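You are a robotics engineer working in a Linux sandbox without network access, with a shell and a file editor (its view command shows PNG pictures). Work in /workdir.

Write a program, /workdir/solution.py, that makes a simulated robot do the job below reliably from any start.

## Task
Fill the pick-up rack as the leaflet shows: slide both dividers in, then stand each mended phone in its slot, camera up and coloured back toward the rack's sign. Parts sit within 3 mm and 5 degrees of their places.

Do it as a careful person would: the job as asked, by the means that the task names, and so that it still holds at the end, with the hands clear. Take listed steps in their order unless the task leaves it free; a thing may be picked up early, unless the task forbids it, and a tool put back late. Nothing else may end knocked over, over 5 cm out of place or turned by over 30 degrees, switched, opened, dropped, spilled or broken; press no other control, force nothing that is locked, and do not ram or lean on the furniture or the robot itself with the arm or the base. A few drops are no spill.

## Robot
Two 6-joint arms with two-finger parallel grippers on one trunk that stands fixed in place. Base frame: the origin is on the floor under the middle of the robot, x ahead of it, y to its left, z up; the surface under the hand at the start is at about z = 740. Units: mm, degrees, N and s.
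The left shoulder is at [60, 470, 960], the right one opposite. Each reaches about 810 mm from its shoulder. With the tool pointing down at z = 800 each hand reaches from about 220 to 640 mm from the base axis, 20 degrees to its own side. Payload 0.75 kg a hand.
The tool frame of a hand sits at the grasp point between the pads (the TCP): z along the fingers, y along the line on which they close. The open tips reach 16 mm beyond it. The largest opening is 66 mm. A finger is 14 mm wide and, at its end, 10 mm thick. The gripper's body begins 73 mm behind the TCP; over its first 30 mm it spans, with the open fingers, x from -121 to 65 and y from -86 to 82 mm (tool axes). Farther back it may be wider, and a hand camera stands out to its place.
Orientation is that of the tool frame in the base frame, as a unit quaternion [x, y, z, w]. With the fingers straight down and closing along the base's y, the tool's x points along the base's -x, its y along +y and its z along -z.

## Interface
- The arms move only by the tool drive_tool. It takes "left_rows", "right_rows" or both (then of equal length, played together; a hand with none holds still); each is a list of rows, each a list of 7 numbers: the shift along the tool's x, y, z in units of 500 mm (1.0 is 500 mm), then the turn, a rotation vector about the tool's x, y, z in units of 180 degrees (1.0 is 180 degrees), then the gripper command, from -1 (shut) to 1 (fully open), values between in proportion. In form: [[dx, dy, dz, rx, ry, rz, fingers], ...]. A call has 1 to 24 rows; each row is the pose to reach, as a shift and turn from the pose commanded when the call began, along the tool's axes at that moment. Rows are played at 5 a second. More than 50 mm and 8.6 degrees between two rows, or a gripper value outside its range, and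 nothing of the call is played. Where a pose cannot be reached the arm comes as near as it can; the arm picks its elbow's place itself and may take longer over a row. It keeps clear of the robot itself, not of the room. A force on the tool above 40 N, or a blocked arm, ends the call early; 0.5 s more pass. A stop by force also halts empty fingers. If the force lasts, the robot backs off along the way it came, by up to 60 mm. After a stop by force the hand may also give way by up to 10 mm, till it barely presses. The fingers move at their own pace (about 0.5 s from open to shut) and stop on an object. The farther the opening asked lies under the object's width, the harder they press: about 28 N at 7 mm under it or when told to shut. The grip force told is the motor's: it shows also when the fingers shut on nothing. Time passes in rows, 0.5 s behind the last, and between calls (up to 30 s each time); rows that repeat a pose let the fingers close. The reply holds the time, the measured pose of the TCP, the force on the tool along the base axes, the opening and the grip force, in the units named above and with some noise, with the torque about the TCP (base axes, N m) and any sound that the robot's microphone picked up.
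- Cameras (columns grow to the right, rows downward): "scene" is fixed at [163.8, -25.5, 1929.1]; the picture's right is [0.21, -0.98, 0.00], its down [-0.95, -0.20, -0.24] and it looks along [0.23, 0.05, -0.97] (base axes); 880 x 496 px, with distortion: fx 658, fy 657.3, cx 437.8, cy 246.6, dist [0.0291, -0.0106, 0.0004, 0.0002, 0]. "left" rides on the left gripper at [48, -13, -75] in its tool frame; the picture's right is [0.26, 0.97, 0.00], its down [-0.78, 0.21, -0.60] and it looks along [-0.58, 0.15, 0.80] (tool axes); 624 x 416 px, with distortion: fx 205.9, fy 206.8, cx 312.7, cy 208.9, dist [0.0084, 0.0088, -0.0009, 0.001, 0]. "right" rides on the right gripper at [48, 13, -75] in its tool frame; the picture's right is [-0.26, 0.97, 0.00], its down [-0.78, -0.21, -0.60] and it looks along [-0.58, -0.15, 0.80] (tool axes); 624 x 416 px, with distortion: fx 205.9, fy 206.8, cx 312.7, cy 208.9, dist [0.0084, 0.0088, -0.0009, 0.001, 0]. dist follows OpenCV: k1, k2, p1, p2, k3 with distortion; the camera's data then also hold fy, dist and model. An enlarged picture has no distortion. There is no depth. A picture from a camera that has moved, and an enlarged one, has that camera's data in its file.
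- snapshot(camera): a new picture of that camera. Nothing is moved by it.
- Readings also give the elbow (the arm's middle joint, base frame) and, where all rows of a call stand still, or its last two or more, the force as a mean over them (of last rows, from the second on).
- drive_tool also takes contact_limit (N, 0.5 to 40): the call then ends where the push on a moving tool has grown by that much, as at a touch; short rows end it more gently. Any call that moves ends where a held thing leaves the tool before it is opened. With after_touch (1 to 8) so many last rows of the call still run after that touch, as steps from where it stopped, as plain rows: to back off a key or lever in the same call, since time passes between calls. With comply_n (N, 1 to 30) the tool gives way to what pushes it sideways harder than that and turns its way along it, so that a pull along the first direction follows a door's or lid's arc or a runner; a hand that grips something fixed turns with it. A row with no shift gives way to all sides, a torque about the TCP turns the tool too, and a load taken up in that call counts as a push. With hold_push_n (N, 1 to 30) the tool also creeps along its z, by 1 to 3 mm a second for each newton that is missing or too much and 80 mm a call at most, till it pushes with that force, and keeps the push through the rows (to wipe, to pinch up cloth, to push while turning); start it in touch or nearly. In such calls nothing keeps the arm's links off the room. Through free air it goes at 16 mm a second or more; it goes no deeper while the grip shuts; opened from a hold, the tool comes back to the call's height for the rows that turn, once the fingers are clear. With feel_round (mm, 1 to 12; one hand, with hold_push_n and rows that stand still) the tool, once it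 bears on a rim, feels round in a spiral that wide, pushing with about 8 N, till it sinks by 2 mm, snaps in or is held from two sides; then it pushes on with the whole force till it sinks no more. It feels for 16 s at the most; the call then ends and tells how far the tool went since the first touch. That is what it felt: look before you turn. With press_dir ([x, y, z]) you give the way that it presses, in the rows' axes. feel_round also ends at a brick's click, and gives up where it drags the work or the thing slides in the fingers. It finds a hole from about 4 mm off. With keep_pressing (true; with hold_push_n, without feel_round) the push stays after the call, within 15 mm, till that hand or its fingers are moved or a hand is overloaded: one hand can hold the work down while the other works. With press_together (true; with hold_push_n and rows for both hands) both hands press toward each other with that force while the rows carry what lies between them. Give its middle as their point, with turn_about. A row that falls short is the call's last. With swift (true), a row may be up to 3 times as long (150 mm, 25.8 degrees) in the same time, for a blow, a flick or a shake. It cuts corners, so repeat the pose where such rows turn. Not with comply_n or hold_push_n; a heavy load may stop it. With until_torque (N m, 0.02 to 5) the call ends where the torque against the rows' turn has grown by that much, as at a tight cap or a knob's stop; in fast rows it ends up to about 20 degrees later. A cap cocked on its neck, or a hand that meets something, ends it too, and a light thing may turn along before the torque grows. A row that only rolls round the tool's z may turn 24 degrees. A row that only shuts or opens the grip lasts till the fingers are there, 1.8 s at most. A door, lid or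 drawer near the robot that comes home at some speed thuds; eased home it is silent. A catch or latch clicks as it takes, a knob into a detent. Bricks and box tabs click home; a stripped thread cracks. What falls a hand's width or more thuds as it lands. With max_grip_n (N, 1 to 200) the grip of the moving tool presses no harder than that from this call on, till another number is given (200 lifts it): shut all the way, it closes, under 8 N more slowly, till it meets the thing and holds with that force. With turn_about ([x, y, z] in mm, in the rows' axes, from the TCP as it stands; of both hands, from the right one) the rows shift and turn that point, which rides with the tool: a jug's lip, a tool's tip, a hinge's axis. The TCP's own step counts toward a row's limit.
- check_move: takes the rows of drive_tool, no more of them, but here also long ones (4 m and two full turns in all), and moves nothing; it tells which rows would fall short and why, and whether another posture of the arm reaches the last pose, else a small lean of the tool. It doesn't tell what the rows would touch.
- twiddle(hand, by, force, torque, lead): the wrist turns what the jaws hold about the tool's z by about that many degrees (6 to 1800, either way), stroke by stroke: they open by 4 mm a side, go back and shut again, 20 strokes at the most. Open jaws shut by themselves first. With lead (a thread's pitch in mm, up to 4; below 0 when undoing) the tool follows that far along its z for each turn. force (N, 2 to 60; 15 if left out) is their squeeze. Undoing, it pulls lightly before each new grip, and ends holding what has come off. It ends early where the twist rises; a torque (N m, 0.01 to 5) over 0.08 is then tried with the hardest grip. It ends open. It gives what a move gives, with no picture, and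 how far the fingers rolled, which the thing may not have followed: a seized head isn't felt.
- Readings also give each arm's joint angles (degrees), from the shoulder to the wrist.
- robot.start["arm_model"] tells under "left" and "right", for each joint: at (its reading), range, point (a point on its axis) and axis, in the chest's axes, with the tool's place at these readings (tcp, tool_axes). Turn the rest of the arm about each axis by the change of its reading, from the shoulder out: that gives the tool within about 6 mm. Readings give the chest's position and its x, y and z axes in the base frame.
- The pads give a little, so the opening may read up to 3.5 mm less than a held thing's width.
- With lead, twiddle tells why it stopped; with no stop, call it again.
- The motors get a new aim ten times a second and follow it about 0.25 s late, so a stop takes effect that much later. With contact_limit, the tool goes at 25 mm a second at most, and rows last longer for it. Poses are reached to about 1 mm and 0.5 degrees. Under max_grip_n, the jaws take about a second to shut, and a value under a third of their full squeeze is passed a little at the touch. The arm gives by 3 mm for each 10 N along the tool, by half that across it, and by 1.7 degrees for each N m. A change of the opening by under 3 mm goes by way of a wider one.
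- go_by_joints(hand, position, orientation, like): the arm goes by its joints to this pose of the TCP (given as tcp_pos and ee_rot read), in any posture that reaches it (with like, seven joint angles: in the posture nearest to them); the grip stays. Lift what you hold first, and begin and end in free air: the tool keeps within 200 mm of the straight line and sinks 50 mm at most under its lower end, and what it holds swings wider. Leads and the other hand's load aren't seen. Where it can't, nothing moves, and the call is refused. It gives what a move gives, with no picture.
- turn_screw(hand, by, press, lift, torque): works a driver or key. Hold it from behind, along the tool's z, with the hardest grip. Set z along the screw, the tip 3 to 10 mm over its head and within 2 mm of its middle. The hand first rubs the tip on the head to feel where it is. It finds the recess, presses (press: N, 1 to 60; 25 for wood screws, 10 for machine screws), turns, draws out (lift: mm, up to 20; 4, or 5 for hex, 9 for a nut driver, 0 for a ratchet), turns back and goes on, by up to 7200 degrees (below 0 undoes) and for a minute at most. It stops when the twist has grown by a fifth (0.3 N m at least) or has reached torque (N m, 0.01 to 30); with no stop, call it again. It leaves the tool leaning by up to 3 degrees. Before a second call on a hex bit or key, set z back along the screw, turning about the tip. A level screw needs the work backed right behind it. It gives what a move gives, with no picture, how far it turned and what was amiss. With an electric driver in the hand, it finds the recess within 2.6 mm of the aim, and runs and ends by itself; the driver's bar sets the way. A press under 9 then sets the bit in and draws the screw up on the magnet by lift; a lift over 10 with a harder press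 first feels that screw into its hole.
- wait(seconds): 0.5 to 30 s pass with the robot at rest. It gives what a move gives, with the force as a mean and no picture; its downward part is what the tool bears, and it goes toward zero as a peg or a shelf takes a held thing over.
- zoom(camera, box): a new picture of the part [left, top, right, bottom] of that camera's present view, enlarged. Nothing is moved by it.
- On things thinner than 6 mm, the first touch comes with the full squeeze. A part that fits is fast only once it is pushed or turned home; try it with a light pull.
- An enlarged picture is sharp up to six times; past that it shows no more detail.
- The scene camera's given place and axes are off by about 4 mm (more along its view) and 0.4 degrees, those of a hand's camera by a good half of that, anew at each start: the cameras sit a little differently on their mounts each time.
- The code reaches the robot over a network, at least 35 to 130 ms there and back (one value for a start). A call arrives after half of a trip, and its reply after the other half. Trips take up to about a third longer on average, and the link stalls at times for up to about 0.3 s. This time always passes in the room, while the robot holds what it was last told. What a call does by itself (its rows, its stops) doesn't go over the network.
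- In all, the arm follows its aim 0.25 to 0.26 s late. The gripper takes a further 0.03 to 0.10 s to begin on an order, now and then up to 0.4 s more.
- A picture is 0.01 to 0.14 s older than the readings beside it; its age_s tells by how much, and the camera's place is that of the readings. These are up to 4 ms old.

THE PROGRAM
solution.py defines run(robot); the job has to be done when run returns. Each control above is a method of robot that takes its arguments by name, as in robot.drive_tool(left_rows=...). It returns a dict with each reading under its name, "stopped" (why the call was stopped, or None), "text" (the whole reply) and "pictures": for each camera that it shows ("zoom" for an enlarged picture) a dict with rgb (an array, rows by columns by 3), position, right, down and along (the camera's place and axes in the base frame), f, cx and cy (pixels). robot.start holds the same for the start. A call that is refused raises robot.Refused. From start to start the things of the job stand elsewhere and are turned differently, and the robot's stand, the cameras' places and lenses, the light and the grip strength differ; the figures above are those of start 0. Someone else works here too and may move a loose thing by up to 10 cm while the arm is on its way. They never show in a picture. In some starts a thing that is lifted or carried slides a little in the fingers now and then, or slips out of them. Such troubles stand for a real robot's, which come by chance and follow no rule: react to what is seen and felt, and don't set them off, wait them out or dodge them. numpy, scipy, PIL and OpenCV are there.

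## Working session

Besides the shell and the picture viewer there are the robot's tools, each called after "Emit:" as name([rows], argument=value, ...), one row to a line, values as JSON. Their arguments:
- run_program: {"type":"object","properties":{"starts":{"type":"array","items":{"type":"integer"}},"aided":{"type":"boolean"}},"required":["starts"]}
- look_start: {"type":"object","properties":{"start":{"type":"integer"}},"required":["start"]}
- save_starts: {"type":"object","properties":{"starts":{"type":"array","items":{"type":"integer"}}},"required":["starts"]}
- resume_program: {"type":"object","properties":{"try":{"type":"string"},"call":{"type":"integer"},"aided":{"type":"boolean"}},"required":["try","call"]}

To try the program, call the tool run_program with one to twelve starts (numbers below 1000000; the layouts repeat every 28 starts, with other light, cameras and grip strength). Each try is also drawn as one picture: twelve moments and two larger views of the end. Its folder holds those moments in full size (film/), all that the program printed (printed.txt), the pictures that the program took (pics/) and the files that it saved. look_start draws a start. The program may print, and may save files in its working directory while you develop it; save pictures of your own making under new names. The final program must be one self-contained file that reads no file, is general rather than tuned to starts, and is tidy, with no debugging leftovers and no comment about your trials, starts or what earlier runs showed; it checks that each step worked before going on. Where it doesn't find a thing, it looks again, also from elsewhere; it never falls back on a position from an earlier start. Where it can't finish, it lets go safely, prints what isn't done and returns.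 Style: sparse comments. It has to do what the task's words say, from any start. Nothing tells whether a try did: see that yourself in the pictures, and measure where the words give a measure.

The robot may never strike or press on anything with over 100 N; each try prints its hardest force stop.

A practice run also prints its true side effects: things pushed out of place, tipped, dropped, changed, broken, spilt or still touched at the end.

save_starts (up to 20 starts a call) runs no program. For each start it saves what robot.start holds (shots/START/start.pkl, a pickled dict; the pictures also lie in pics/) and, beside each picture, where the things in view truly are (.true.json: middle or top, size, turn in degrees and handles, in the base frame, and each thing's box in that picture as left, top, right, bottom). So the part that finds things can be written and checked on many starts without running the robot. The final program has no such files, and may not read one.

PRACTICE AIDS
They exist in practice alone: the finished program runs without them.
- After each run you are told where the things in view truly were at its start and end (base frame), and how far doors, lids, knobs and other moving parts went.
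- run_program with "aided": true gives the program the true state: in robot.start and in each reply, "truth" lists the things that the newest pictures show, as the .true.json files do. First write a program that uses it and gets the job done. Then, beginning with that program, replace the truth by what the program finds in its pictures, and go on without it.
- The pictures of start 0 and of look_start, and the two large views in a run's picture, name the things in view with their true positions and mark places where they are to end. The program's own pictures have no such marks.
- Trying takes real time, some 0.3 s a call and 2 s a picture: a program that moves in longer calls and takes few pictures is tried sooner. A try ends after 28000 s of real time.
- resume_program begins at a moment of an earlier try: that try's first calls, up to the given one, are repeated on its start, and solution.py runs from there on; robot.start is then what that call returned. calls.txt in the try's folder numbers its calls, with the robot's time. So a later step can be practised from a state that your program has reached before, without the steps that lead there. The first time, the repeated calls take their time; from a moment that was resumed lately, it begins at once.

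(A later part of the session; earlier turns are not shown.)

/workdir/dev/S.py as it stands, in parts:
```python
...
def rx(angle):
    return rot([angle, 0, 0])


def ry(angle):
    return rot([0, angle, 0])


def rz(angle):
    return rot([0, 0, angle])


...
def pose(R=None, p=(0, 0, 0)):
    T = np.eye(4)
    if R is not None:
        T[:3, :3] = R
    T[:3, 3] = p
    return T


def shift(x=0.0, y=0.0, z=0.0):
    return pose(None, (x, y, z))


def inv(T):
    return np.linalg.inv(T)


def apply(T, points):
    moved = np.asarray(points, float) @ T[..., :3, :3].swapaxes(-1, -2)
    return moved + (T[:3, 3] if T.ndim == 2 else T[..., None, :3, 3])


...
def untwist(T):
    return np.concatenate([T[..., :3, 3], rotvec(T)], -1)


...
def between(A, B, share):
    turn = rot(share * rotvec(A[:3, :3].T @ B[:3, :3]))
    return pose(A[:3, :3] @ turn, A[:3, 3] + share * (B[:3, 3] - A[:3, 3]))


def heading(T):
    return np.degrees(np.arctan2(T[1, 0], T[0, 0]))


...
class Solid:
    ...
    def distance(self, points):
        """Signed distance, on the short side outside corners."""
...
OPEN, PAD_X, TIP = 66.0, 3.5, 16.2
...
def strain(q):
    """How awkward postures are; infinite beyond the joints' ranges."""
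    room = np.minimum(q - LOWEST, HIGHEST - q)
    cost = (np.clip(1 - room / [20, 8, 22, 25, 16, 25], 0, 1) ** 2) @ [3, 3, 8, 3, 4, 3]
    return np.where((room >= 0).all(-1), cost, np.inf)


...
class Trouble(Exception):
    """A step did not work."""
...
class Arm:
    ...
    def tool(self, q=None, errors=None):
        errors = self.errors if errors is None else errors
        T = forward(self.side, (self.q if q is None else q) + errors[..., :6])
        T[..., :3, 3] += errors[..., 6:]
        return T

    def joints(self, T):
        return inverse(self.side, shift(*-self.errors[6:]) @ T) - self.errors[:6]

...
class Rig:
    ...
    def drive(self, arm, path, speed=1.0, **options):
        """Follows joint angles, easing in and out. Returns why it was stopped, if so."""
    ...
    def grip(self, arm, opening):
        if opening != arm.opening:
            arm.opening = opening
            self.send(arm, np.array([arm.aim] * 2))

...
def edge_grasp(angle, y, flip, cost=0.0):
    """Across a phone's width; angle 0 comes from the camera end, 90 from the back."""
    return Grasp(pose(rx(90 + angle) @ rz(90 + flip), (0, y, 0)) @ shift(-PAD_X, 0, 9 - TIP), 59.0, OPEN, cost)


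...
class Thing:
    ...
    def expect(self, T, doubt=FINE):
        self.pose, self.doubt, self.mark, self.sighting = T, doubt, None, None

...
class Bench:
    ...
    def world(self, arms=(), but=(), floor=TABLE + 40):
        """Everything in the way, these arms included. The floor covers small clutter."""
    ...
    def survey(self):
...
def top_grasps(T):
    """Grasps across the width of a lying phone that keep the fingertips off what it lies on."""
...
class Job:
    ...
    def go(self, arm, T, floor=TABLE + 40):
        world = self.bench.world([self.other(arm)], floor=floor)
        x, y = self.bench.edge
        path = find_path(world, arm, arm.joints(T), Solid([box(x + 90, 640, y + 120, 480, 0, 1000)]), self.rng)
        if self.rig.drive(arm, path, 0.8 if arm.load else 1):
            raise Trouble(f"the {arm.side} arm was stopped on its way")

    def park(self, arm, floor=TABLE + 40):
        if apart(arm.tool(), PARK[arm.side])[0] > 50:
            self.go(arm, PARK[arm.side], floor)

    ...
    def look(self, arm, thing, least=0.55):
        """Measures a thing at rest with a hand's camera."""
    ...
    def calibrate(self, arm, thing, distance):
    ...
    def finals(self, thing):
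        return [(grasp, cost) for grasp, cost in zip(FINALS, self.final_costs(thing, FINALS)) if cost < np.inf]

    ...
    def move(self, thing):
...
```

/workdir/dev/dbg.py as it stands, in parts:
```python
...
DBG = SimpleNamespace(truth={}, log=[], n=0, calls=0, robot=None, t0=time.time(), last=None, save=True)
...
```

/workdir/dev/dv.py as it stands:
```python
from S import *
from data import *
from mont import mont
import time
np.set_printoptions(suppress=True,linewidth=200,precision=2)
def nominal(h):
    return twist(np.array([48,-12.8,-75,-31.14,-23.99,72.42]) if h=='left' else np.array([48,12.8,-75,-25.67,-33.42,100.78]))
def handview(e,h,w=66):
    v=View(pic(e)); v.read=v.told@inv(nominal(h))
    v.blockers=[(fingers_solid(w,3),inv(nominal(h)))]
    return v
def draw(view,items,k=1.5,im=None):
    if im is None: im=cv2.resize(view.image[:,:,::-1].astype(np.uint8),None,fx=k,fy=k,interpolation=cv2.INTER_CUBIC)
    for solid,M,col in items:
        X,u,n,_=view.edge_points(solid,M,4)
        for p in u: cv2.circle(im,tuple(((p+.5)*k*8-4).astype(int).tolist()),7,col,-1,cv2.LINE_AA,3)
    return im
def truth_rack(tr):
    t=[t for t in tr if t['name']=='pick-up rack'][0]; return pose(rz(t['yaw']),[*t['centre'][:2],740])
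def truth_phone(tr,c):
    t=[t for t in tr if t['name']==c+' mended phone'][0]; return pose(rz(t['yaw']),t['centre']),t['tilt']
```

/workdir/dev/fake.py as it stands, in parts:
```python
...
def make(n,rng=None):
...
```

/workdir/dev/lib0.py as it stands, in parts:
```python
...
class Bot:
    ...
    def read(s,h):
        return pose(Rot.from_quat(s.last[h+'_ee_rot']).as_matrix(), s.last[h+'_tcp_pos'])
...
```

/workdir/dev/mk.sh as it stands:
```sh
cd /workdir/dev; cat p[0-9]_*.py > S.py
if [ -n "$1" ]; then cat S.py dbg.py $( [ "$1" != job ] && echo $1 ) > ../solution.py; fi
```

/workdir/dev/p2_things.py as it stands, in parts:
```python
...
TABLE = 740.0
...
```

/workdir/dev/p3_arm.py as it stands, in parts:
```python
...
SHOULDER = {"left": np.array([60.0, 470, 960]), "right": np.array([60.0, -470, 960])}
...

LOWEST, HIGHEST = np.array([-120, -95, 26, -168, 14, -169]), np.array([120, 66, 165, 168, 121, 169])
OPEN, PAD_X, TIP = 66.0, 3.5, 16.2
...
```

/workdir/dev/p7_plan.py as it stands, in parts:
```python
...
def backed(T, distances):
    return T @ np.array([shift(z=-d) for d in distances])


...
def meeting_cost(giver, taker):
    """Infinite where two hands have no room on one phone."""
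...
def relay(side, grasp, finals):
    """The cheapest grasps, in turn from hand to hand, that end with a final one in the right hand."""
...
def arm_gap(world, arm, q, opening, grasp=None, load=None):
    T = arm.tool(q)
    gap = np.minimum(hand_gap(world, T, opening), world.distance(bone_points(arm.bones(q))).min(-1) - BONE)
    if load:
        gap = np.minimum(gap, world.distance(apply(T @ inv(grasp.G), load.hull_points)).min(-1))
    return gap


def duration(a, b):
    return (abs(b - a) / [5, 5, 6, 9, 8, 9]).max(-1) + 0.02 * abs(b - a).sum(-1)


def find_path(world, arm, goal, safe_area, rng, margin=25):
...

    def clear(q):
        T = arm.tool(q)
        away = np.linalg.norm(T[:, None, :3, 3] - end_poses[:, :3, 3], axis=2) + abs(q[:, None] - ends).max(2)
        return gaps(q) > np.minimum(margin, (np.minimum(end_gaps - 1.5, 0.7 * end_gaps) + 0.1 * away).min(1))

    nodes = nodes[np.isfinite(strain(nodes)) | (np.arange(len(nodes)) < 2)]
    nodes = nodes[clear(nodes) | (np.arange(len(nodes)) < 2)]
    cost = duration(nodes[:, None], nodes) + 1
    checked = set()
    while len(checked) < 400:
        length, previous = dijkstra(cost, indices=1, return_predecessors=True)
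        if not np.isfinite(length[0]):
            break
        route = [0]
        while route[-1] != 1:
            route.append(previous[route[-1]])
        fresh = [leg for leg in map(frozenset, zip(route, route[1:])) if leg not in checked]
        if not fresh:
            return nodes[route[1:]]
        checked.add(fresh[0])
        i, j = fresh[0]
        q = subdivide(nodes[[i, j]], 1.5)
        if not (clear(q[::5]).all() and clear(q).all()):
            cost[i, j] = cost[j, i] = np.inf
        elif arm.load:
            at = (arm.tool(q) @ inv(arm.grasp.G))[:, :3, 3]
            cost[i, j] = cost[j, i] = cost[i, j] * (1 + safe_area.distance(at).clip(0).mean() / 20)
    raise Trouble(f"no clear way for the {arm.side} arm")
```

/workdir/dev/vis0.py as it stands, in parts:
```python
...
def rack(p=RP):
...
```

```bash
cd /workdir/dev; python3 - <<'E'
s=open('p7_plan.py').read()
s=s.replace('''    cost = duration(nodes[:, None], nodes) + 1
''','''    cost = duration(nodes[:, None], nodes) + 1
    if arm.load:
        at = (arm.tool((nodes[:, None] + nodes) / 2) @ inv(arm.grasp.G))[..., :3, 3]
        cost *= 1 + safe_area.distance(at).clip(0) / 40
''')
a=s.index("        elif arm.load:"); b=s.index('    raise Trouble(f"no clear way')
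s=s[:a]+s[b:]
s=s.replace("while len(checked) < 400","while len(checked) < 600")
open('p7_plan.py','w').write(s)
E
sh mk.sh; cat > t19.py <<'E'
from fake import *
j,r=make(11); b=j.bench
for a in j.arms: j.park(a,860)
for t in b.dividers+b.phones[:3]: t.expect(j.rack.pose@t.place); t.placed=True; t.seat=t.place
def show(g): return 'w%d tip%s dir%s x%s'%(g.width,apply(g.G,[PAD_X,0,TIP]).round(),g.G[:3,2],g.G[:3,0].round(1))
S.print=lambda *a,**k:None
ho=j.hand_over
def h(a,g): print(a.side,show(a.grasp),'->',show(g),meeting_cost(a.grasp,g)); return ho(a,g)
j.hand_over=h
j.move(b.phones[3])
t=b.phones[7]; w=b.world(but=[t],floor=710); fin=j.finals(t)
for g in top_grasps(t.pose):
    T=t.pose@g.G; q=j.right.joints(backed(T,(0,60)))
    if np.isfinite(strain(q)).all(): print(show(g),round(g.cost,1),strain(q),q[0,2],arm_gap(w,j.right,q,66),relay('right',g,fin)[0])
E
python3 t19.py | head -40
```

```text
right w59 tip[-0.  3. -8.] dir[-0.    0.34 -0.94] x[0.  0.9 0.3] -> w8 tip[ 0. 26.  0.] dir[ 0. -1.  0.] x[1. 0. 0.] 8.0
left w8 tip[ 0. 26. -0.] dir[-0. -1.  0.] x[ 1. -0. -0.] -> w8 tip[0. 0. 0.] dir[-1. -0.  0.] x[ 0. -1.  0.] 6.0
right w8 tip[-0.  0. -0.] dir[-1.  0.  0.] x[-0. -1.  0.] -> w8 tip[ -3. -24.   0.] dir[0.5  0.87 0.  ] x[-0.9  0.5  0. ] 7.0
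left w8 tip[ -2. -25.   0.] dir[ 0.5   0.87 -0.  ] x[-0.9  0.5  0. ] -> w8 tip[ 0. 38.  0.] dir[ 0. -1.  0.] x[-1.  0.  0.] 6.0
```

```bash
cd /workdir/dev; python3 - <<'E'
import pickle
s=pickle.load(open('/workdir/shots/11/start.pkl','rb'))
print([j['range'] for j in s['arm_model']['right']['joints']] if 'joints' in s['arm_model']['right'] else s['arm_model']['right'])
E
cat > t20.py <<'E'
from fake import *
for n in range(14):
    j,r=make(n); out=''
    for t in j.bench.phones:
        if t.pose is None: out+=' ?'; continue
        G=list(top_grasps(t.pose)); T=t.pose@np.array([g.G for g in G]); best=(1e9,)
        for a in j.arms:
            q=a.joints(T); need=np.maximum(q[:,1]-62,(44-q[:,2])/2).clip(0)+(q[:,4]<14)*100+np.array([g.cost for g in G])/100
            k=need.argmin()
            if need[k]<best[0]: best=(need[k],a.side[0],q[k,1:3].round(),t.pose[:2,3],round(heading(t.pose)),round(G[k].cost,1))
        if best[0]>0.06: out+='\n    %s %s'%(t.colour,best[1:])
    print(n,out)
E
python3 t20.py
```

```text
0 
    purple ('l', array([68., 46.]), array([591.,   7.]), -88, 13.1)
1 
    purple ('r', array([63., 56.]), array([586., -30.]), -93, 13.1)
2 
    green ('l', array([76., 24.]), array([597., -68.]), 53, 15.1)
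    black ('l', array([62., 56.]), array([682., 216.]), -88, np.float64(6.0))
3 
4 
    green ('r', array([64., 54.]), array([619., -56.]), -94, 13.1)
    black ('l', array([61., 60.]), array([708., 237.]), -80, np.float64(6.2))
    yellow ('l', array([64., 54.]), array([623.,  33.]), -94, 13.1)
5 
6 
    black ('l', array([61., 55.]), array([640., 148.]), 105, 10.1)
    yellow ('r', array([64., 49.]), array([570., -47.]), -104, 10.9)
7 
8 
9 
10 
    green ('l', array([62., 54.]), array([566.,  -3.]), -103, 7.9)
11 
    blue ('l', array([62., 60.]), array([631.,  30.]), 75, 13.1)
    yellow ('r', array([70., 41.]), array([613., -58.]), -104, 13.1)
12 
13 Traceback (most recent call last):
  File "<stdin>", line 3, in <module>
KeyError: 'arm_model'
```

```bash
cd /workdir/dev; python3 - <<'E'
import pickle,glob
s=pickle.load(open('/workdir/shots/11/start.pkl','rb')); print(list(s)); 
E
grep -l "range" ../runs/00[2-4]*/printed.txt; grep -h -o ".\{0,60\}range.\{0,40\}" ../runs/00[2-4]*/printed.txt | head -16
```

```text
['stopped', 'text', 't', 'left_tcp_pos', 'left_ee_rot', 'left_wrist_force', 'left_torque', 'left_gripper_width', 'left_grip_force', 'left_joint angles', 'left_elbow', 'right_tcp_pos', 'right_ee_rot', 'right_wrist_force', 'right_torque', 'right_gripper_width', 'right_grip_force', 'right_joint angles', 'right_elbow', 'chest position', 'chest axes', 'pictures']
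../runs/002_start0/printed.txt
 87.0, 'tilt': 0, 'foot_top_z': [751.0, 759.0]}, {'name': 'orange mended phone', 'centre': [341.0, 71.0, 
': {'at': [-44.64, 3.2, 0.0, 98.73, -0.16, 80.24, -44.63], 'range': [[-175.0, 175.0], [-104.0, 70.0], [0.
ht': {'at': [50.88, 11.4, 0.0, 84.74, 0.07, 84.49, 50.67], 'range': [[-175.0, 175.0], [-104.0, 70.0], [0.
```

```bash
cd /workdir/dev; grep -h -o "'range': .\{0,130\}" ../runs/002_start0/printed.txt | head -2; cat > t21.py <<'E'
from fake import *
# how much lean toward the shoulder (any direction) the hard phones need
for n,c in ((0,'purple'),(2,'green'),(11,'yellow'),(4,'green'),(4,'yellow'),(6,'yellow')):
    j,r=make(n); t=[t for t in j.bench.phones if t.colour==c][0]; print(n,c,t.pose[:3,3],t.pose[:3,2])
    for a in j.arms:
        line=''
        for roll in (0,8,15,20,25):
            best=min(((a.joints(t.pose@pose(ry(s*roll))@edge_grasp(90+tilt,y,0).G)[1],tilt,y) for s in(1,-1) for tilt in range(-60,61,10) for y in(-40,-28,-14,0,14,28,40)))
            line+=' | r%d q1=%.0f t%d y%d'%(roll,*best)
        print('   ',a.side,line)
E
python3 t21.py
```

```text
'range': [[-175.0, 175.0], [-104.0, 70.0], [0.0, 0.0], [2.0, 178.0], [-175.0, 175.0], [-105.0, 126.0], [-175.0, 175.0]], 'point': [[60.0, 4
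'range': [[-175.0, 175.0], [-104.0, 70.0], [0.0, 0.0], [2.0, 178.0], [-175.0, 175.0], [-105.0, 126.0], [-175.0, 175.0]], 'point': [[60.0, -
0 purple [591.   7. 755.] [0. 0. 1.]
    left  | r0 q1=69 t50 y-40 | r8 q1=65 t50 y-40 | r15 q1=62 t40 y-40 | r20 q1=60 t40 y-40 | r25 q1=59 t40 y-40
    right  | r0 q1=69 t50 y-40 | r8 q1=65 t50 y-40 | r15 q1=63 t40 y-40 | r20 q1=61 t40 y-40 | r25 q1=59 t40 y-40
2 green [597. -68. 755.] [ 0.14 -0.1   0.98]
    left  | r0 q1=65 t-60 y40 | r8 q1=65 t-60 y40 | r15 q1=64 t-60 y40 | r20 q1=64 t-60 y40 | r25 q1=64 t-60 y40
    right  | r0 q1=78 t-10 y40 | r8 q1=78 t-10 y40 | r15 q1=74 t-30 y40 | r20 q1=65 t-20 y40 | r25 q1=61 t-20 y40
11 yellow [613. -58. 755.] [ 0. -0.  1.]
    left  | r0 q1=77 t60 y-40 | r8 q1=73 t60 y-40 | r15 q1=71 t50 y-40 | r20 q1=69 t50 y-40 | r25 q1=68 t50 y-40
    right  | r0 q1=72 t50 y-40 | r8 q1=66 t40 y-40 | r15 q1=62 t40 y-40 | r20 q1=60 t30 y-40 | r25 q1=58 t30 y-40
4 green [619. -56. 755.] [ 0. -0.  1.]
    left  | r0 q1=79 t0 y-40 | r8 q1=79 t0 y40 | r15 q1=79 t0 y40 | r20 q1=77 t50 y-40 | r25 q1=74 t50 y-40
    right  | r0 q1=65 t50 y-40 | r8 q1=61 t40 y-40 | r15 q1=59 t40 y-40 | r20 q1=57 t40 y-40 | r25 q1=56 t40 y-40
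4 yellow [623.  33. 755.] [ 0. -0.  1.]
    left  | r0 q1=65 t50 y-40 | r8 q1=62 t50 y-40 | r15 q1=60 t50 y-40 | r20 q1=59 t40 y-40 | r25 q1=58 t40 y-40
    right  | r0 q1=79 t0 y-40 | r8 q1=79 t0 y40 | r15 q1=79 t0 y40 | r20 q1=78 t50 y-40 | r25 q1=74 t40 y-40
6 yellow [570. -47. 755.] [ 0. -0.  1.]
    left  | r0 q1=67 t50 y-40 | r8 q1=64 t50 y-40 | r15 q1=62 t50 y-40 | r20 q1=61 t50 y-40 | r25 q1=60 t40 y-40
    right  | r0 q1=66 t40 y-40 | r8 q1=61 t40 y-40 | r15 q1=57 t30 y-40 | r20 q1=55 t30 y-40 | r25 q1=53 t30 y-40
```

```bash
cd /workdir/dev; cat > x3.py <<'E'
def experiment(robot):
    j=Job(robot); rig=j.rig; b=j.bench
    for arm in j.right, j.left: j.park(arm, TABLE + 120)
    b.survey(); j.calibrate(j.right,j.rack,300)
    arm=j.right
    t=[p for p in b.phones if p.colour==('yellow' if j.rack.pose[1,3]<-400 and j.rack.pose[0,3]>540 else 'green')][0]
    for rep in range(2):
        toward=apply(inv(t.pose),SHOULDER['right'])
        az=np.degrees(np.arctan2(toward[0],-toward[1]))   # direction of the shoulder, from -y
        turn=np.clip((az+90)%180-90,-25,25); print('az',az,'turn',turn)
        opts=[]
        for flip in (0,180):
            for tilt in (35,40,45):
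                G=pose(rz(az-turn/2)@rx(180+tilt)@rz(90+flip),(0,0,4))@shift(-PAD_X,0,-TIP)@shift(z=-3)
                T=t.pose@G
                if (T[:3,2]@(SHOULDER['right']-T[:3,3])*1)>0 and T[:2,2]@(SHOULDER['right']-T[:3,3])[:2]>0: 
                    G=pose(rz(az-turn/2)@rx(180-tilt)@rz(90+flip),(0,0,4))@shift(-PAD_X,0,-TIP)@shift(z=-3); T=t.pose@G
                q=arm.joints(T); gap=arm_gap(b.world(but=[t],floor=710),arm,q,30)
                print(flip,tilt,q,gap,strain(q))
                if gap>3: opts.append((strain(q)+tilt/20,G))
        G=min(opts,key=lambda o:o[0])[1]
        rig.grip(arm,30); j.go(arm,t.pose@G@shift(z=-60)); j.look(arm,t)
        rig.line(arm,shift(z=12)@t.pose@G); rig.line(arm,shift(z=-6)@t.pose@G,0.25)
        path=arm.joints(np.array([shift(z=-6)@t.pose@pose(rz(a))@G for a in np.linspace(0,turn,12)]))
        print('twist',rig.drive(arm,path,0.3,contact_limit=40) if 0 else rig.drive(arm,path,0.3),DBG.last['right_wrist_force'],untwist(inv(t.pose@pose(rz(turn))@G)@arm.tool()))
        rig.line(arm,arm.tool()@shift(z=-60),0.4)
        t.expect(t.pose@pose(rz(turn)),np.array([6,6,3,5,5,10.])); j.look(arm,t)
    j.park(arm)
    # far reach in free air
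    for q2 in (40,35,30,25):
        q=np.array([-40,58-q2/2-2,q2,0,70,0.]); T=arm.tool(q); print('far',q2,T[:3,3])
        for k in range(3):
            try: r=rig.drive(arm,q[None])
            except Trouble as e: r=e
            print('drive',r,arm.q,DBG.last['right_wrist_force'])
            if not r: break
        for dz in (-40,0,-40,0):
            path=arm.joints(np.array([between(arm.tool(),shift(z=dz)@T,a) for a in np.linspace(.1,1,10)]))
            r=rig.drive(arm,path,0.3); print('  dz',dz,r,arm.q,(arm.tool()-T)[:3,3],DBG.last['right_wrist_force'],DBG.last['t'])
E
sed -i 's/np.array(\[120, 66, 165/np.array([120, 68, 165/' p3_arm.py; sh mk.sh x3.py
```

```text
(no output)
```

Emit:
run_program(starts=[11,2], aided=true)

```text
start 11: the program ran to its end; ended at 60 s after 42 calls; force stops 0; side effects: none; picture: runs/010_start11/film.png
truly, at the start (base frame, mm): pick-up rack middle [561.0, -438.0, 788.0], turned -16.0 degrees; rack divider middle [386.0, -198.0, 796.0], turned -83.0 degrees; rack divider middle [391.0, -237.0, 796.0], turned -83.0 degrees; white mended phone middle [383.0, 135.0, 755.0], turned -85.0 degrees; blue mended phone middle [631.0, 30.0, 755.0], turned 75.0 degrees; orange mended phone middle [392.0, -45.0, 755.0], turned -86.0 degrees; green mended phone middle [594.0, -146.0, 755.0], turned -104.0 degrees; pink mended phone middle [379.0, 224.0, 755.0], turned -85.0 degrees; black mended phone middle [649.0, 118.0, 755.0], turned 75.0 degrees; red mended phone middle [387.0, 45.0, 755.0], turned 94.0 degrees; yellow mended phone middle [613.0, -58.0, 755.0], turned -104.0 degrees; purple mended phone middle [576.0, -234.0, 755.0], turned -100.0 degrees; divider stand middle [388.0, -219.0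, 752.0], turned -83.0 degrees; short phone mat middle [385.0, 90.0, 745.0], turned -87.0 degrees; charger middle [378.0, 334.0, 750.0], turned -94.0 degrees
truly, at the end (base frame, mm): pick-up rack middle [561.0, -438.0, 788.0], turned -16.0 degrees; rack divider middle [386.0, -198.0, 796.0], turned -83.0 degrees; rack divider middle [391.0, -237.0, 796.0], turned -83.0 degrees; white mended phone middle [383.0, 135.0, 755.0], turned -85.0 degrees; blue mended phone middle [631.0, 30.0, 755.0], turned 75.0 degrees; orange mended phone middle [392.0, -45.0, 755.0], turned -86.0 degrees; green mended phone middle [594.0, -146.0, 755.0], turned -104.0 degrees; pink mended phone middle [379.0, 224.0, 755.0], turned -85.0 degrees; black mended phone middle [650.0, 118.0, 755.0], turned 75.0 degrees; red mended phone middle [387.0, 45.0, 755.0], turned 94.0 degrees; yellow mended phone middle [608.0, -64.0, 755.0], turned -100.0 degrees; purple mended phone middle [576.0, -234.0, 755.0], turned -100.0 degrees; long phone mat middle [613.0, -58.0, 745.0], turned -102.0 degrees; divider stand middle [388.0, -219.0, 752.0], turned -83.0 degrees; rack leaflet middle [838.0, -32.0, 873.0], turned -91.0 degrees; short phone mat middle [385.0, 90.0, 745.0], turned -87.0 degrees
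truly, parts that move: mailer front wall turns from 90 (shut) to 0 (open) degrees: 0 at the start, 0 to 0 on the way, 0 at the end; mailer right front ear turns from 90 (shut) to 0 (open) degrees: -0 at the start, -0 to -0 on the way, -0 at the end; mailer left front ear turns from 90 (shut) to 0 (open) degrees: -0 at the start, -0 to -0 on the way, -0 at the end
az 50.954899688611505 turn 25.0
0 35 [ 40.1  63.9  45.3 -17.5  39.3  26.3] 19.936169 0.8269487821897015
0 40 [ 40.5  61.   53.7 -24.8  29.8  33.7] 19.026062 0.04546984047153795
0 45 [ 40.9  59.2  60.  -37.6  21.9  46.6] 10.513123 1.0190222709660075
180 35 [  40.3   62.7   48.7  -18.3   37.3 -152.5] 18.40337 0.6776680137342426
180 40 [  40.6   60.2   56.2  -26.3   28.2 -144.5] 17.592052 0.052518555327589526
180 45 [  41.    58.8   62.   -40.4   20.7 -130.4] 15.49054 1.3372352805203886
twist None [-17.9, -9.0, 11.3] [-7.8 -0.6 -1.3  0.8 -1.7  0.8]
Traceback (most recent call last):
<run_path>.Trouble: the yellow phone is not where it was
calls 42 real 76 sim 59.8

start 2: the program ran to its end; ended at 80 s after 62 calls; force stops 0; side effects: none; picture: runs/010_start2/film.png
truly, at the start (base frame, mm): pick-up rack middle [407.0, -388.0, 788.0], turned -33.0 degrees; rack divider middle [338.0, -192.0, 796.0], turned -93.0 degrees; rack divider middle [336.0, -232.0, 796.0], turned -93.0 degrees; white mended phone middle [370.0, 115.0, 755.0], turned -88.0 degrees; blue mended phone middle [576.0, 93.0, 755.0], turned 78.0 degrees; orange mended phone middle [370.0, -65.0, 755.0], turned -89.0 degrees; green mended phone middle [597.0, -68.0, 755.0], turned 53.0 degrees; pink mended phone middle [348.0, 227.0, 755.0], turned -170.0 degrees; black mended phone middle [682.0, 216.0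, 750.0], turned -88.0 degrees; red mended phone middle [332.0, 21.0, 755.0], turned -86.0 degrees; yellow mended phone middle [517.0, -173.0, 755.0], turned -110.0 degrees; purple mended phone middle [631.0, -375.0, 744.0], turned 14.0 degrees; short phone mat middle [370.0, 70.0, 745.0], turned -90.0 degrees; long phone mat middle [561.0, 4.0, 745.0], turned -99.0 degrees; divider stand middle [337.0, -214.0, 752.0], turned -93.0 degrees; charger middle [328.0, 334.0, 750.0], turned -94.0 degrees
truly, at the end (base frame, mm): pick-up rack middle [407.0, -388.0, 788.0], turned -33.0 degrees; rack divider middle [338.0, -192.0, 796.0], turned -93.0 degrees; rack divider middle [336.0, -232.0, 796.0], turned -93.0 degrees; white mended phone middle [370.0, 115.0, 755.0], turned -88.0 degrees; blue mended phone middle [576.0, 93.0, 755.0], turned 78.0 degrees; orange mended phone middle [370.0, -65.0, 755.0], turned -89.0 degrees; green mended phone middle [596.0, -73.0, 755.0], turned 47.0 degrees; pink mended phone middle [348.0, 227.0, 755.0], turned -170.0 degrees; black mended phone middle [682.0, 216.0, 750.0], turned -88.0 degrees; red mended phone middle [332.0, 21.0, 755.0], turned -86.0 degrees; yellow mended phone middle [517.0, -173.0, 755.0], turned -110.0 degrees; purple mended phone middle [631.0, -375.0, 744.0], turned 14.0 degrees; long phone mat middle [561.0, 4.0, 745.0], turned -99.0 degrees; rack leaflet middle [796.0, -162.0, 873.0], turned -93.0 degrees; divider stand middle [337.0, -214.0, 752.0], turned -93.0 degrees; short phone mat middle [370.0, 70.0, 745.0], turned -90.0 degrees
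truly, parts that move: mailer front wall turns from 90 (shut) to 0 (open) degrees: 0 at the start, 0 to 0 on the way, 0 at the end; mailer right front ear turns from 90 (shut) to 0 (open) degrees: -0 at the start, -0 to -0 on the way, -0 at the end; mailer right outer wall turns from 90 (shut) to 0 (open) degrees: -0 at the start, -0 to -0 on the way, -0 at the end; mailer left front ear turns from 90 (shut) to 0 (open) degrees: -0 at the start, -0 to -0 on the way, -0 at the end
180 35 [  39.4   66.2   37.6  -12.1   56.1 -159.1] 35.103394 4.6724547506326255
180 40 [  39.8   61.5   48.9  -16.2   45.1 -154.8] 21.248291 0.663524806302454
180 45 [  40.1   58.5   57.1  -22.3   35.8 -148.7] 9.306946 0.10531398092447608
twist None [-15.8, -7.9, 12.6] [-9.3 -2.1 -1.7  0.3 -1.3 -0. ]
az -102.70849319963885 turn 25.0
0 35 [ 37.1  58.4  59.6 -18.   27.7  31.5] 14.293701 0.08088289268349236
0 40 [ 37.5  56.9  65.4 -31.1  19.9  44.7] 5.0809937 1.5883227553424675
0 45 [ 38.   56.2  70.  -57.8  14.5  71.5] -4.291687 3.757166548603267
180 35 [  37.3   57.7   61.9  -19.4   26.2 -146.9] -8.304016 0.26272576283362464
180 40 [  37.7   56.6   67.2  -34.    18.8 -132.3] -9.128601 1.9753437846291442
180 45 [  38.1   56.1   71.5  -63.4   14.  -102.7] -7.2561035 inf
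twist None [-9.9, -3.6, 14.9] [-10.9  -1.8  -2.1   0.4  -1.8   1.1]
Traceback (most recent call last):
<run_path>.Trouble: the green phone is not where it was
calls 62 real 107 sim 79.5
```

```bash
cd /workdir/dev; ls -la; wc -l p[0-9]_*.py; cat p1_geom.py p2_things.py p3_arm.py
```

```text
total 114128
drwxr-xr-x 2 agent agent      4096 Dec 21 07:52 .
drwxr-xr-x 7 agent agent      4096 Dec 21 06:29 ..
-rw-r--r-- 1 agent agent     72920 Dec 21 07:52 S.py
-rw-r--r-- 1 agent agent      1100 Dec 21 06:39 an2.py
-rw-r--r-- 1 agent agent       526 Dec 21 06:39 an2b.py
-rw-r--r-- 1 agent agent       872 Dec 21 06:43 an3.py
-rw-r--r-- 1 agent agent      3241 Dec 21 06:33 ba0.py
-rw-r--r-- 1 agent agent      1379 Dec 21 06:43 ba1.py
-rw-r--r-- 1 agent agent       371 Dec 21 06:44 cal1.py
-rw-r--r-- 1 agent agent      1144 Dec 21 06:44 cal2.py
-rw-r--r-- 1 agent agent     17807 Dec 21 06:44 cal4.pkl
-rw-r--r-- 1 agent agent     70042 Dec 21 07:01 cal5.pkl
-rw-r--r-- 1 agent agent       254 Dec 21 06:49 data.py
-rw-r--r-- 1 agent agent      5352 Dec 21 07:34 dbg.py
-rw-r--r-- 1 agent agent      1008 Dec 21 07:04 dv.py
-rw-r--r-- 1 agent agent      1661 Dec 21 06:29 e1.py
-rw-r--r-- 1 agent agent      1600 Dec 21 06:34 e2.py
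-rw-r--r-- 1 agent agent      3503 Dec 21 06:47 e3.py
-rw-r--r-- 1 agent agent      2510 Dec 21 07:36 fake.py
-rw-r--r-- 1 agent agent      3552 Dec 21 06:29 lib0.py
-rw-r--r-- 1 agent agent       130 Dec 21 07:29 mk.sh
-rw-r--r-- 1 agent agent       716 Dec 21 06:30 mont.py
-rw-r--r-- 1 agent agent      4898 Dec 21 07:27 p1_geom.py
-rw-r--r-- 1 agent agent      2639 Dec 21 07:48 p2_things.py
-rw-r--r-- 1 agent agent      3081 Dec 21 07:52 p3_arm.py
-rw-r--r-- 1 agent agent     14348 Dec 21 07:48 p4_vision.py
-rw-r--r-- 1 agent agent      4648 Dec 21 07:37 p5_scene.py
-rw-r--r-- 1 agent agent     11538 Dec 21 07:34 p6_control.py
-rw-r--r-- 1 agent agent      6380 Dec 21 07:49 p7_plan.py
-rw-r--r-- 1 agent agent      8877 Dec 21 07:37 p8_bench.py
-rw-r--r-- 1 agent agent     16511 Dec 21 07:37 p9_job.py
-rw-r--r-- 1 agent agent     64149 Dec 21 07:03 ph5.pkl
-rw-r--r-- 1 agent agent      1523 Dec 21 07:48 replay.py
-rw-r--r-- 1 agent agent       540 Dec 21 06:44 rp.pkl
-rw-r--r-- 1 agent agent       387 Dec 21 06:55 t1.py
-rw-r--r-- 1 agent agent      2495 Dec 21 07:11 t10.py
-rw-r--r-- 1 agent agent      1609 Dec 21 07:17 t11.py
-rw-r--r-- 1 agent agent       993 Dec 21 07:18 t12.py
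-rw-r--r-- 1 agent agent       499 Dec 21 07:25 t13.py
-rw-r--r-- 1 agent agent      2120 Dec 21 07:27 t14.py
-rw-r--r-- 1 agent agent       358 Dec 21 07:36 t15.py
-rw-r--r-- 1 agent agent       322 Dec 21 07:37 t16.py
-rw-r--r-- 1 agent agent      1142 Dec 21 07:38 t17.py
-rw-r--r-- 1 agent agent       681 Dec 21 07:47 t18.py
-rw-r--r-- 1 agent agent       728 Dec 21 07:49 t19.py
-rw-r--r-- 1 agent agent       648 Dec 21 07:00 t2.py
-rw-r--r-- 1 agent agent       613 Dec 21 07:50 t20.py
-rw-r--r-- 1 agent agent       621 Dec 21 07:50 t21.py
-rw-r--r-- 1 agent agent       849 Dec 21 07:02 t3.py
-rw-r--r-- 1 agent agent      2821 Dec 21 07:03 t4.py
-rw-r--r-- 1 agent agent      1073 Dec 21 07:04 t5.py
-rw-r--r-- 1 agent agent      1133 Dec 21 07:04 t6.py
-rw-r--r-- 1 agent agent       595 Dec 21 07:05 t7.py
-rw-r--r-- 1 agent agent      2125 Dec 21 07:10 t8.py
-rw-r--r-- 1 agent agent       744 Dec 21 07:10 t9.py
-rw-r--r-- 1 agent agent       984 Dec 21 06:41 top.py
-rw-r--r-- 1 agent agent 116338020 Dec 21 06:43 views4.pkl
-rw-r--r-- 1 agent agent      7131 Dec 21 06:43 vis0.py
-rw-r--r-- 1 agent agent       568 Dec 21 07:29 x1.py
-rw-r--r-- 1 agent agent       259 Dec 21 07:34 x2.py
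-rw-r--r-- 1 agent agent      2414 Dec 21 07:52 x3.py
  152 p1_geom.py
   50 p2_things.py
   74 p3_arm.py
  285 p4_vision.py
   92 p5_scene.py
  239 p6_control.py
  139 p7_plan.py
  176 p8_bench.py
  337 p9_job.py
 1544 total
from collections import namedtuple
from functools import cached_property, lru_cache
from itertools import product
from types import SimpleNamespace

import cv2
import numpy as np
from scipy.fft import irfft2, next_fast_len, rfft2
from scipy.ndimage import gaussian_filter1d, maximum_filter1d
from scipy.sparse.csgraph import dijkstra
from scipy.spatial import ConvexHull
from scipy.spatial.transform import Rotation

# ---------------------------------------------------------------- poses


def rot(vector):
    return cv2.Rodrigues(np.radians(np.asarray(vector, float)))[0]


def rx(angle):
    return rot([angle, 0, 0])


def ry(angle):
    return rot([0, angle, 0])


def rz(angle):
    return rot([0, 0, angle])


def rotvec(R):
    return np.degrees(Rotation.from_matrix(R[..., :3, :3]).as_rotvec())


def pose(R=None, p=(0, 0, 0)):
    T = np.eye(4)
    if R is not None:
        T[:3, :3] = R
    T[:3, 3] = p
    return T


def shift(x=0.0, y=0.0, z=0.0):
    return pose(None, (x, y, z))


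def inv(T):
    return np.linalg.inv(T)


def apply(T, points):
    moved = np.asarray(points, float) @ T[..., :3, :3].swapaxes(-1, -2)
    return moved + (T[:3, 3] if T.ndim == 2 else T[..., None, :3, 3])


def twist(d):
    return pose(rot(d[3:]), d[:3])


def untwist(T):
    return np.concatenate([T[..., :3, 3], rotvec(T)], -1)


def apart(A, B):
    return np.linalg.norm(A[:3, 3] - B[:3, 3]), np.linalg.norm(rotvec(A[:3, :3].T @ B[:3, :3]))


def between(A, B, share):
    turn = rot(share * rotvec(A[:3, :3].T @ B[:3, :3]))
    return pose(A[:3, :3] @ turn, A[:3, 3] + share * (B[:3, 3] - A[:3, 3]))


def heading(T):
    return np.degrees(np.arctan2(T[1, 0], T[0, 0]))


def unit(v):
    return v / (np.linalg.norm(v, axis=-1, keepdims=True) + 1e-12)


def wrap(angle):
    return (angle + 180) % 360 - 180


# ---------------------------------------------------------------- solids


def box(x0, x1, y0, y1, z0, z1):
    return np.array([(x, y, z) for x in (x0, x1) for y in (y0, y1) for z in (z0, z1)], float)


def prism(outline, x0, x1):
    return np.array([(x, y, z) for x in (x0, x1) for y, z in outline], float)


def lattice(corners, spacing):
    """Points all through a box-like piece."""
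    points = corners.reshape(2, 2, 2, 3)
    for axis in range(3):
        a, b = np.split(points, 2, axis)
        count = int(np.linalg.norm(b - a, axis=-1).max() / spacing) + 2
        points = np.concatenate([a + share * (b - a) for share in np.linspace(0, 1, count)], axis)
    return points.reshape(-1, 3)


class Solid:
    """A union of convex pieces, each given by its corners."""

    def __init__(self, corners):
        self.corners = list(corners)
        self.points = np.vstack(corners)
        self.hulls = [ConvexHull(piece) for piece in corners]
        self.pieces = [h.equations[np.unique(h.equations.round(4) + 0.0, axis=0, return_index=True)[1]]
                       for h in self.hulls]
        self.planes = np.vstack(self.pieces)
        self.first = np.cumsum([0] + [len(p) for p in self.pieces])

    @cached_property
    def edges(self):
        """For each edge its ends, the normals of its two faces and the middle of its piece."""
        return np.array([np.vstack([h.points[np.delete(ends, k)], h.equations[[i, j], :3], h.points.mean(0)])
                         for h in self.hulls for i, ends in enumerate(h.simplices)
                         for k, j in enumerate(h.neighbors[i])
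                         if j > i and h.equations[i, :3] @ h.equations[j, :3] < 0.99])

    def cast(self, origin, rays):
        """Distance factor and plane number of the first hit of each ray (inf and -1 for none)."""
        rays = np.ascontiguousarray(rays.T, np.float32)
        best = np.full(rays.shape[1], np.inf, np.float32)
        face = np.full(rays.shape[1], -1)
        for planes, first in zip(self.pieces, self.first):
            height = (planes[:, :3] @ origin + planes[:, 3]).astype(np.float32)
            front = np.flatnonzero(height > 0)
            if not len(front):
                continue
            rate = (-planes[:, :3].T / np.where(abs(height) < 1e-6, -1e-6, height)).T.astype(np.float32) @ rays
            enter = rate[front].min(0)
            hit = np.flatnonzero((enter > np.maximum(rate[height <= 0].max(0), 1e-9)) & (enter > 1 / best))
            best[hit] = 1 / enter[hit]
            face[hit] = first + front[rate[front][:, hit].argmin(0)]
        return best, face

    def distance(self, points):
        """Signed distance, on the short side outside corners."""
        flat = np.ascontiguousarray(points.reshape(-1, 3).T, np.float32)
        nearest = np.full(flat.shape[1], np.inf, np.float32)
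        for planes in self.pieces:
            planes = planes.astype(np.float32)
            np.minimum(nearest, (planes[:, :3] @ flat + planes[:, 3:]).max(0), out=nearest)
        return nearest.reshape(points.shape[:-1])


# ---------------------------------------------------------------- the things

TABLE = 740.0
LEAFLET = (("white", "blue", "orange"), ("green", "pink", "black"), ("red", "yellow", "purple"))
COLOURS = {
    "white": (227, 222, 210), "blue": (66, 108, 198), "orange": (250, 148, 72),
    "green": (72, 150, 90), "pink": (220, 150, 175), "black": (56, 55, 54),
    "red": (202, 55, 61), "yellow": (246, 224, 76), "purple": (118, 74, 168),
    "divider": (128, 84, 52), "finger": (30, 30, 30), "rack": (190, 186, 118), "table": (95, 130, 104),
    "printer": (64, 71, 72),
}
SLOT_X, SLOT_Y, GROOVE_X = (-83.4, 0.0, 83.4), (40.0, 0.0, -40.0), 41.7
STEPS, SLOT_FLOORS, GROOVE_FLOOR = (93.0, 82.2, 64.3, 46.3), (44.0, 26.0, 8.0), 8.0


def rack_solid():
    """Origin on the table under its middle; y points from the sign to the back."""
    foot, wide = 3.5, 58.3
    end = [(-wide, foot), (-wide, 50.1), (40.1, 97), (wide, 97), (wide, foot)]
    pieces = [prism(end, -129, -122.7), prism(end, 122.7, 129), box(-128, 128, -57, 57, foot, 8),
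              box(-128, 128, -wide + 0.01, -54.9, foot, STEPS[3] - 2.7),
              box(-128, 128, 54.9, wide - 0.01, foot, STEPS[0] - 2.7)]
    for a, b in (-122.7, -44), (-39.4, 39.4), (44, 122.7):
        for (c, d), top in zip(((46.1, wide), (6.1, 33.9), (-33.9, -6.1), (-wide, -46.1)), STEPS):
            pieces.append(np.vstack([box(a, b, c, d, foot, top - 2.7),
                                     box(a + 1.25, b - 1.25, c + 2.25, d - 2.25, top - 1, top)]))
    return Solid(pieces)


def phone_solid(wide=29.4, long=62.5, thick=3.9, radius=8.8):
    """Origin in its middle; y points to the camera end, z out of the coloured back."""
    arc = np.radians(np.linspace(0, 90, 5))
    return Solid([np.array([(sx * (wide + radius * (np.cos(a) - 1)), sy * (long + radius * (np.sin(a) - 1)), z)
                            for a in arc for sx in (-1, 1) for sy in (-1, 1) for z in (-thick, thick)])])


def divider_solid(low=56.6, knee=24.0, long=52.5, high=104.0):
    """Origin in the middle of its foot; y points to the high end."""
    return Solid([prism([(-long, 0), (-long, low), (knee, high), (long, high), (long, 0)], -1.5, 1.5)])


def fingers_solid(opening, grow=0.0, tip=(-1.5, 8.45, 0, 2, 16.2), root=(-22.3, 20.9, 5.45, 27.9, -45)):
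    levels = [tip[:4] + (tip[4] + grow,), root, root[:4] + (-70,)]
    return Solid([np.array([(x, side * (opening / 2 + y), z) for x0, x1, y0, y1, z in levels
                            for x in (x0 - grow, x1 + grow) for y in (y0 - grow, y1 + grow)]) for side in (-1, 1)])


RACK, PHONE, DIVIDER = rack_solid(), phone_solid(), divider_solid()


# ---------------------------------------------------------------- arm geometry

SIDES = ("left", "right")
SHOULDER = {"left": np.array([60.0, 470, 960]), "right": np.array([60.0, -470, 960])}
UPPER, FORE, HAND, BEND = 305.94, 300.0, 199.7, 11.31


def turns(axis, angles):
    a = np.radians(angles)
    i, j = (axis + 1) % 3, (axis + 2) % 3
    R = np.zeros(np.shape(a) + (3, 3))
    R[..., axis, axis] = 1
    R[..., i, i] = R[..., j, j] = np.cos(a)
    R[..., j, i], R[..., i, j] = np.sin(a), -np.sin(a)
    return R


def links(side, q):
    """Elbow, wrist and tool pose for rows of six joint angles."""
    base = turns(2, q[..., 0])
    elbow = SHOULDER[side] + UPPER * (base @ turns(1, q[..., 1] + BEND))[..., 2]
    fore = base @ turns(1, q[..., 1] + q[..., 2])
    wrist = elbow + FORE * fore[..., 2]
    T = np.zeros(q.shape[:-1] + (4, 4))
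    T[..., :3, :3] = fore @ turns(2, q[..., 3]) @ turns(1, q[..., 4]) @ turns(2, q[..., 5])
    T[..., :3, 3] = wrist + HAND * T[..., :3, 2]
    T[..., 3, 3] = 1
    return elbow, wrist, T


def forward(side, q):
    return links(side, q)[2]


def inverse(side, T):
    """Joint angles with the wrist bent forward; out of reach, the elbow comes out straight."""
    w = T[..., :3, 3] - HAND * T[..., :3, 2] - SHOULDER[side]
    d = np.linalg.norm(w, axis=-1)
    elbow = np.arccos(np.clip((d * d - UPPER ** 2 - FORE ** 2) / (2 * UPPER * FORE), -1, 1))
    lean = np.arccos(w[..., 2] / d) - np.arctan2(FORE * np.sin(elbow), UPPER + FORE * np.cos(elbow))
    swing = np.arctan2(w[..., 1], w[..., 0])
    fore = turns(2, np.degrees(swing)) @ turns(1, np.degrees(lean + elbow))
    M = fore.swapaxes(-1, -2) @ T[..., :3, :3]
    q = [swing, lean, elbow, np.arctan2(M[..., 1, 2], M[..., 0, 2]), np.arccos(np.clip(M[..., 2, 2], -1, 1)),
         np.arctan2(M[..., 2, 1], -M[..., 2, 0])]
    return np.degrees(np.stack(q, -1)) + [0, -BEND, BEND, 0, 0, 0]


LOWEST, HIGHEST = np.array([-120, -95, 26, -168, 14, -169]), np.array([120, 68, 165, 168, 121, 169])
OPEN, PAD_X, TIP = 66.0, 3.5, 16.2
BODY = [box(-40, 40, -86, 86, -100, -73), box(38, 67, -29, 29, -99, -69), box(-121, -40, -22, 22, -125, -88),
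        box(-36, 36, -36, 36, -165, -100)]
Hand = namedtuple("Hand", "solid fingers body")


@lru_cache(None)
def hand_model(opening):
    pieces = []
    for side in -1, 1:
        levels = (PAD_X - 6, PAD_X + 6, 4, TIP), (-27, 27, 29, -50), (-30, 30, 30, -73)
        for pair in levels[:2], levels[1:]:
            pieces.append(np.array([(level[i], side * (opening / 2 + k * level[2]), level[3])
                                    for i in (0, 1) for k in (0, 1) for level in pair]))
    return Hand(Solid(pieces + BODY), np.vstack([lattice(p, 12) for p in pieces[::2]]),
                np.vstack([lattice(p, 28) for p in pieces[1::2] + BODY]))


def strain(q):
    """How awkward postures are; infinite beyond the joints' ranges."""
    room = np.minimum(q - LOWEST, HIGHEST - q)
    cost = (np.clip(1 - room / [20, 8, 22, 25, 16, 25], 0, 1) ** 2) @ [3, 3, 8, 3, 4, 3]
    return np.where((room >= 0).all(-1), cost, np.inf)
```

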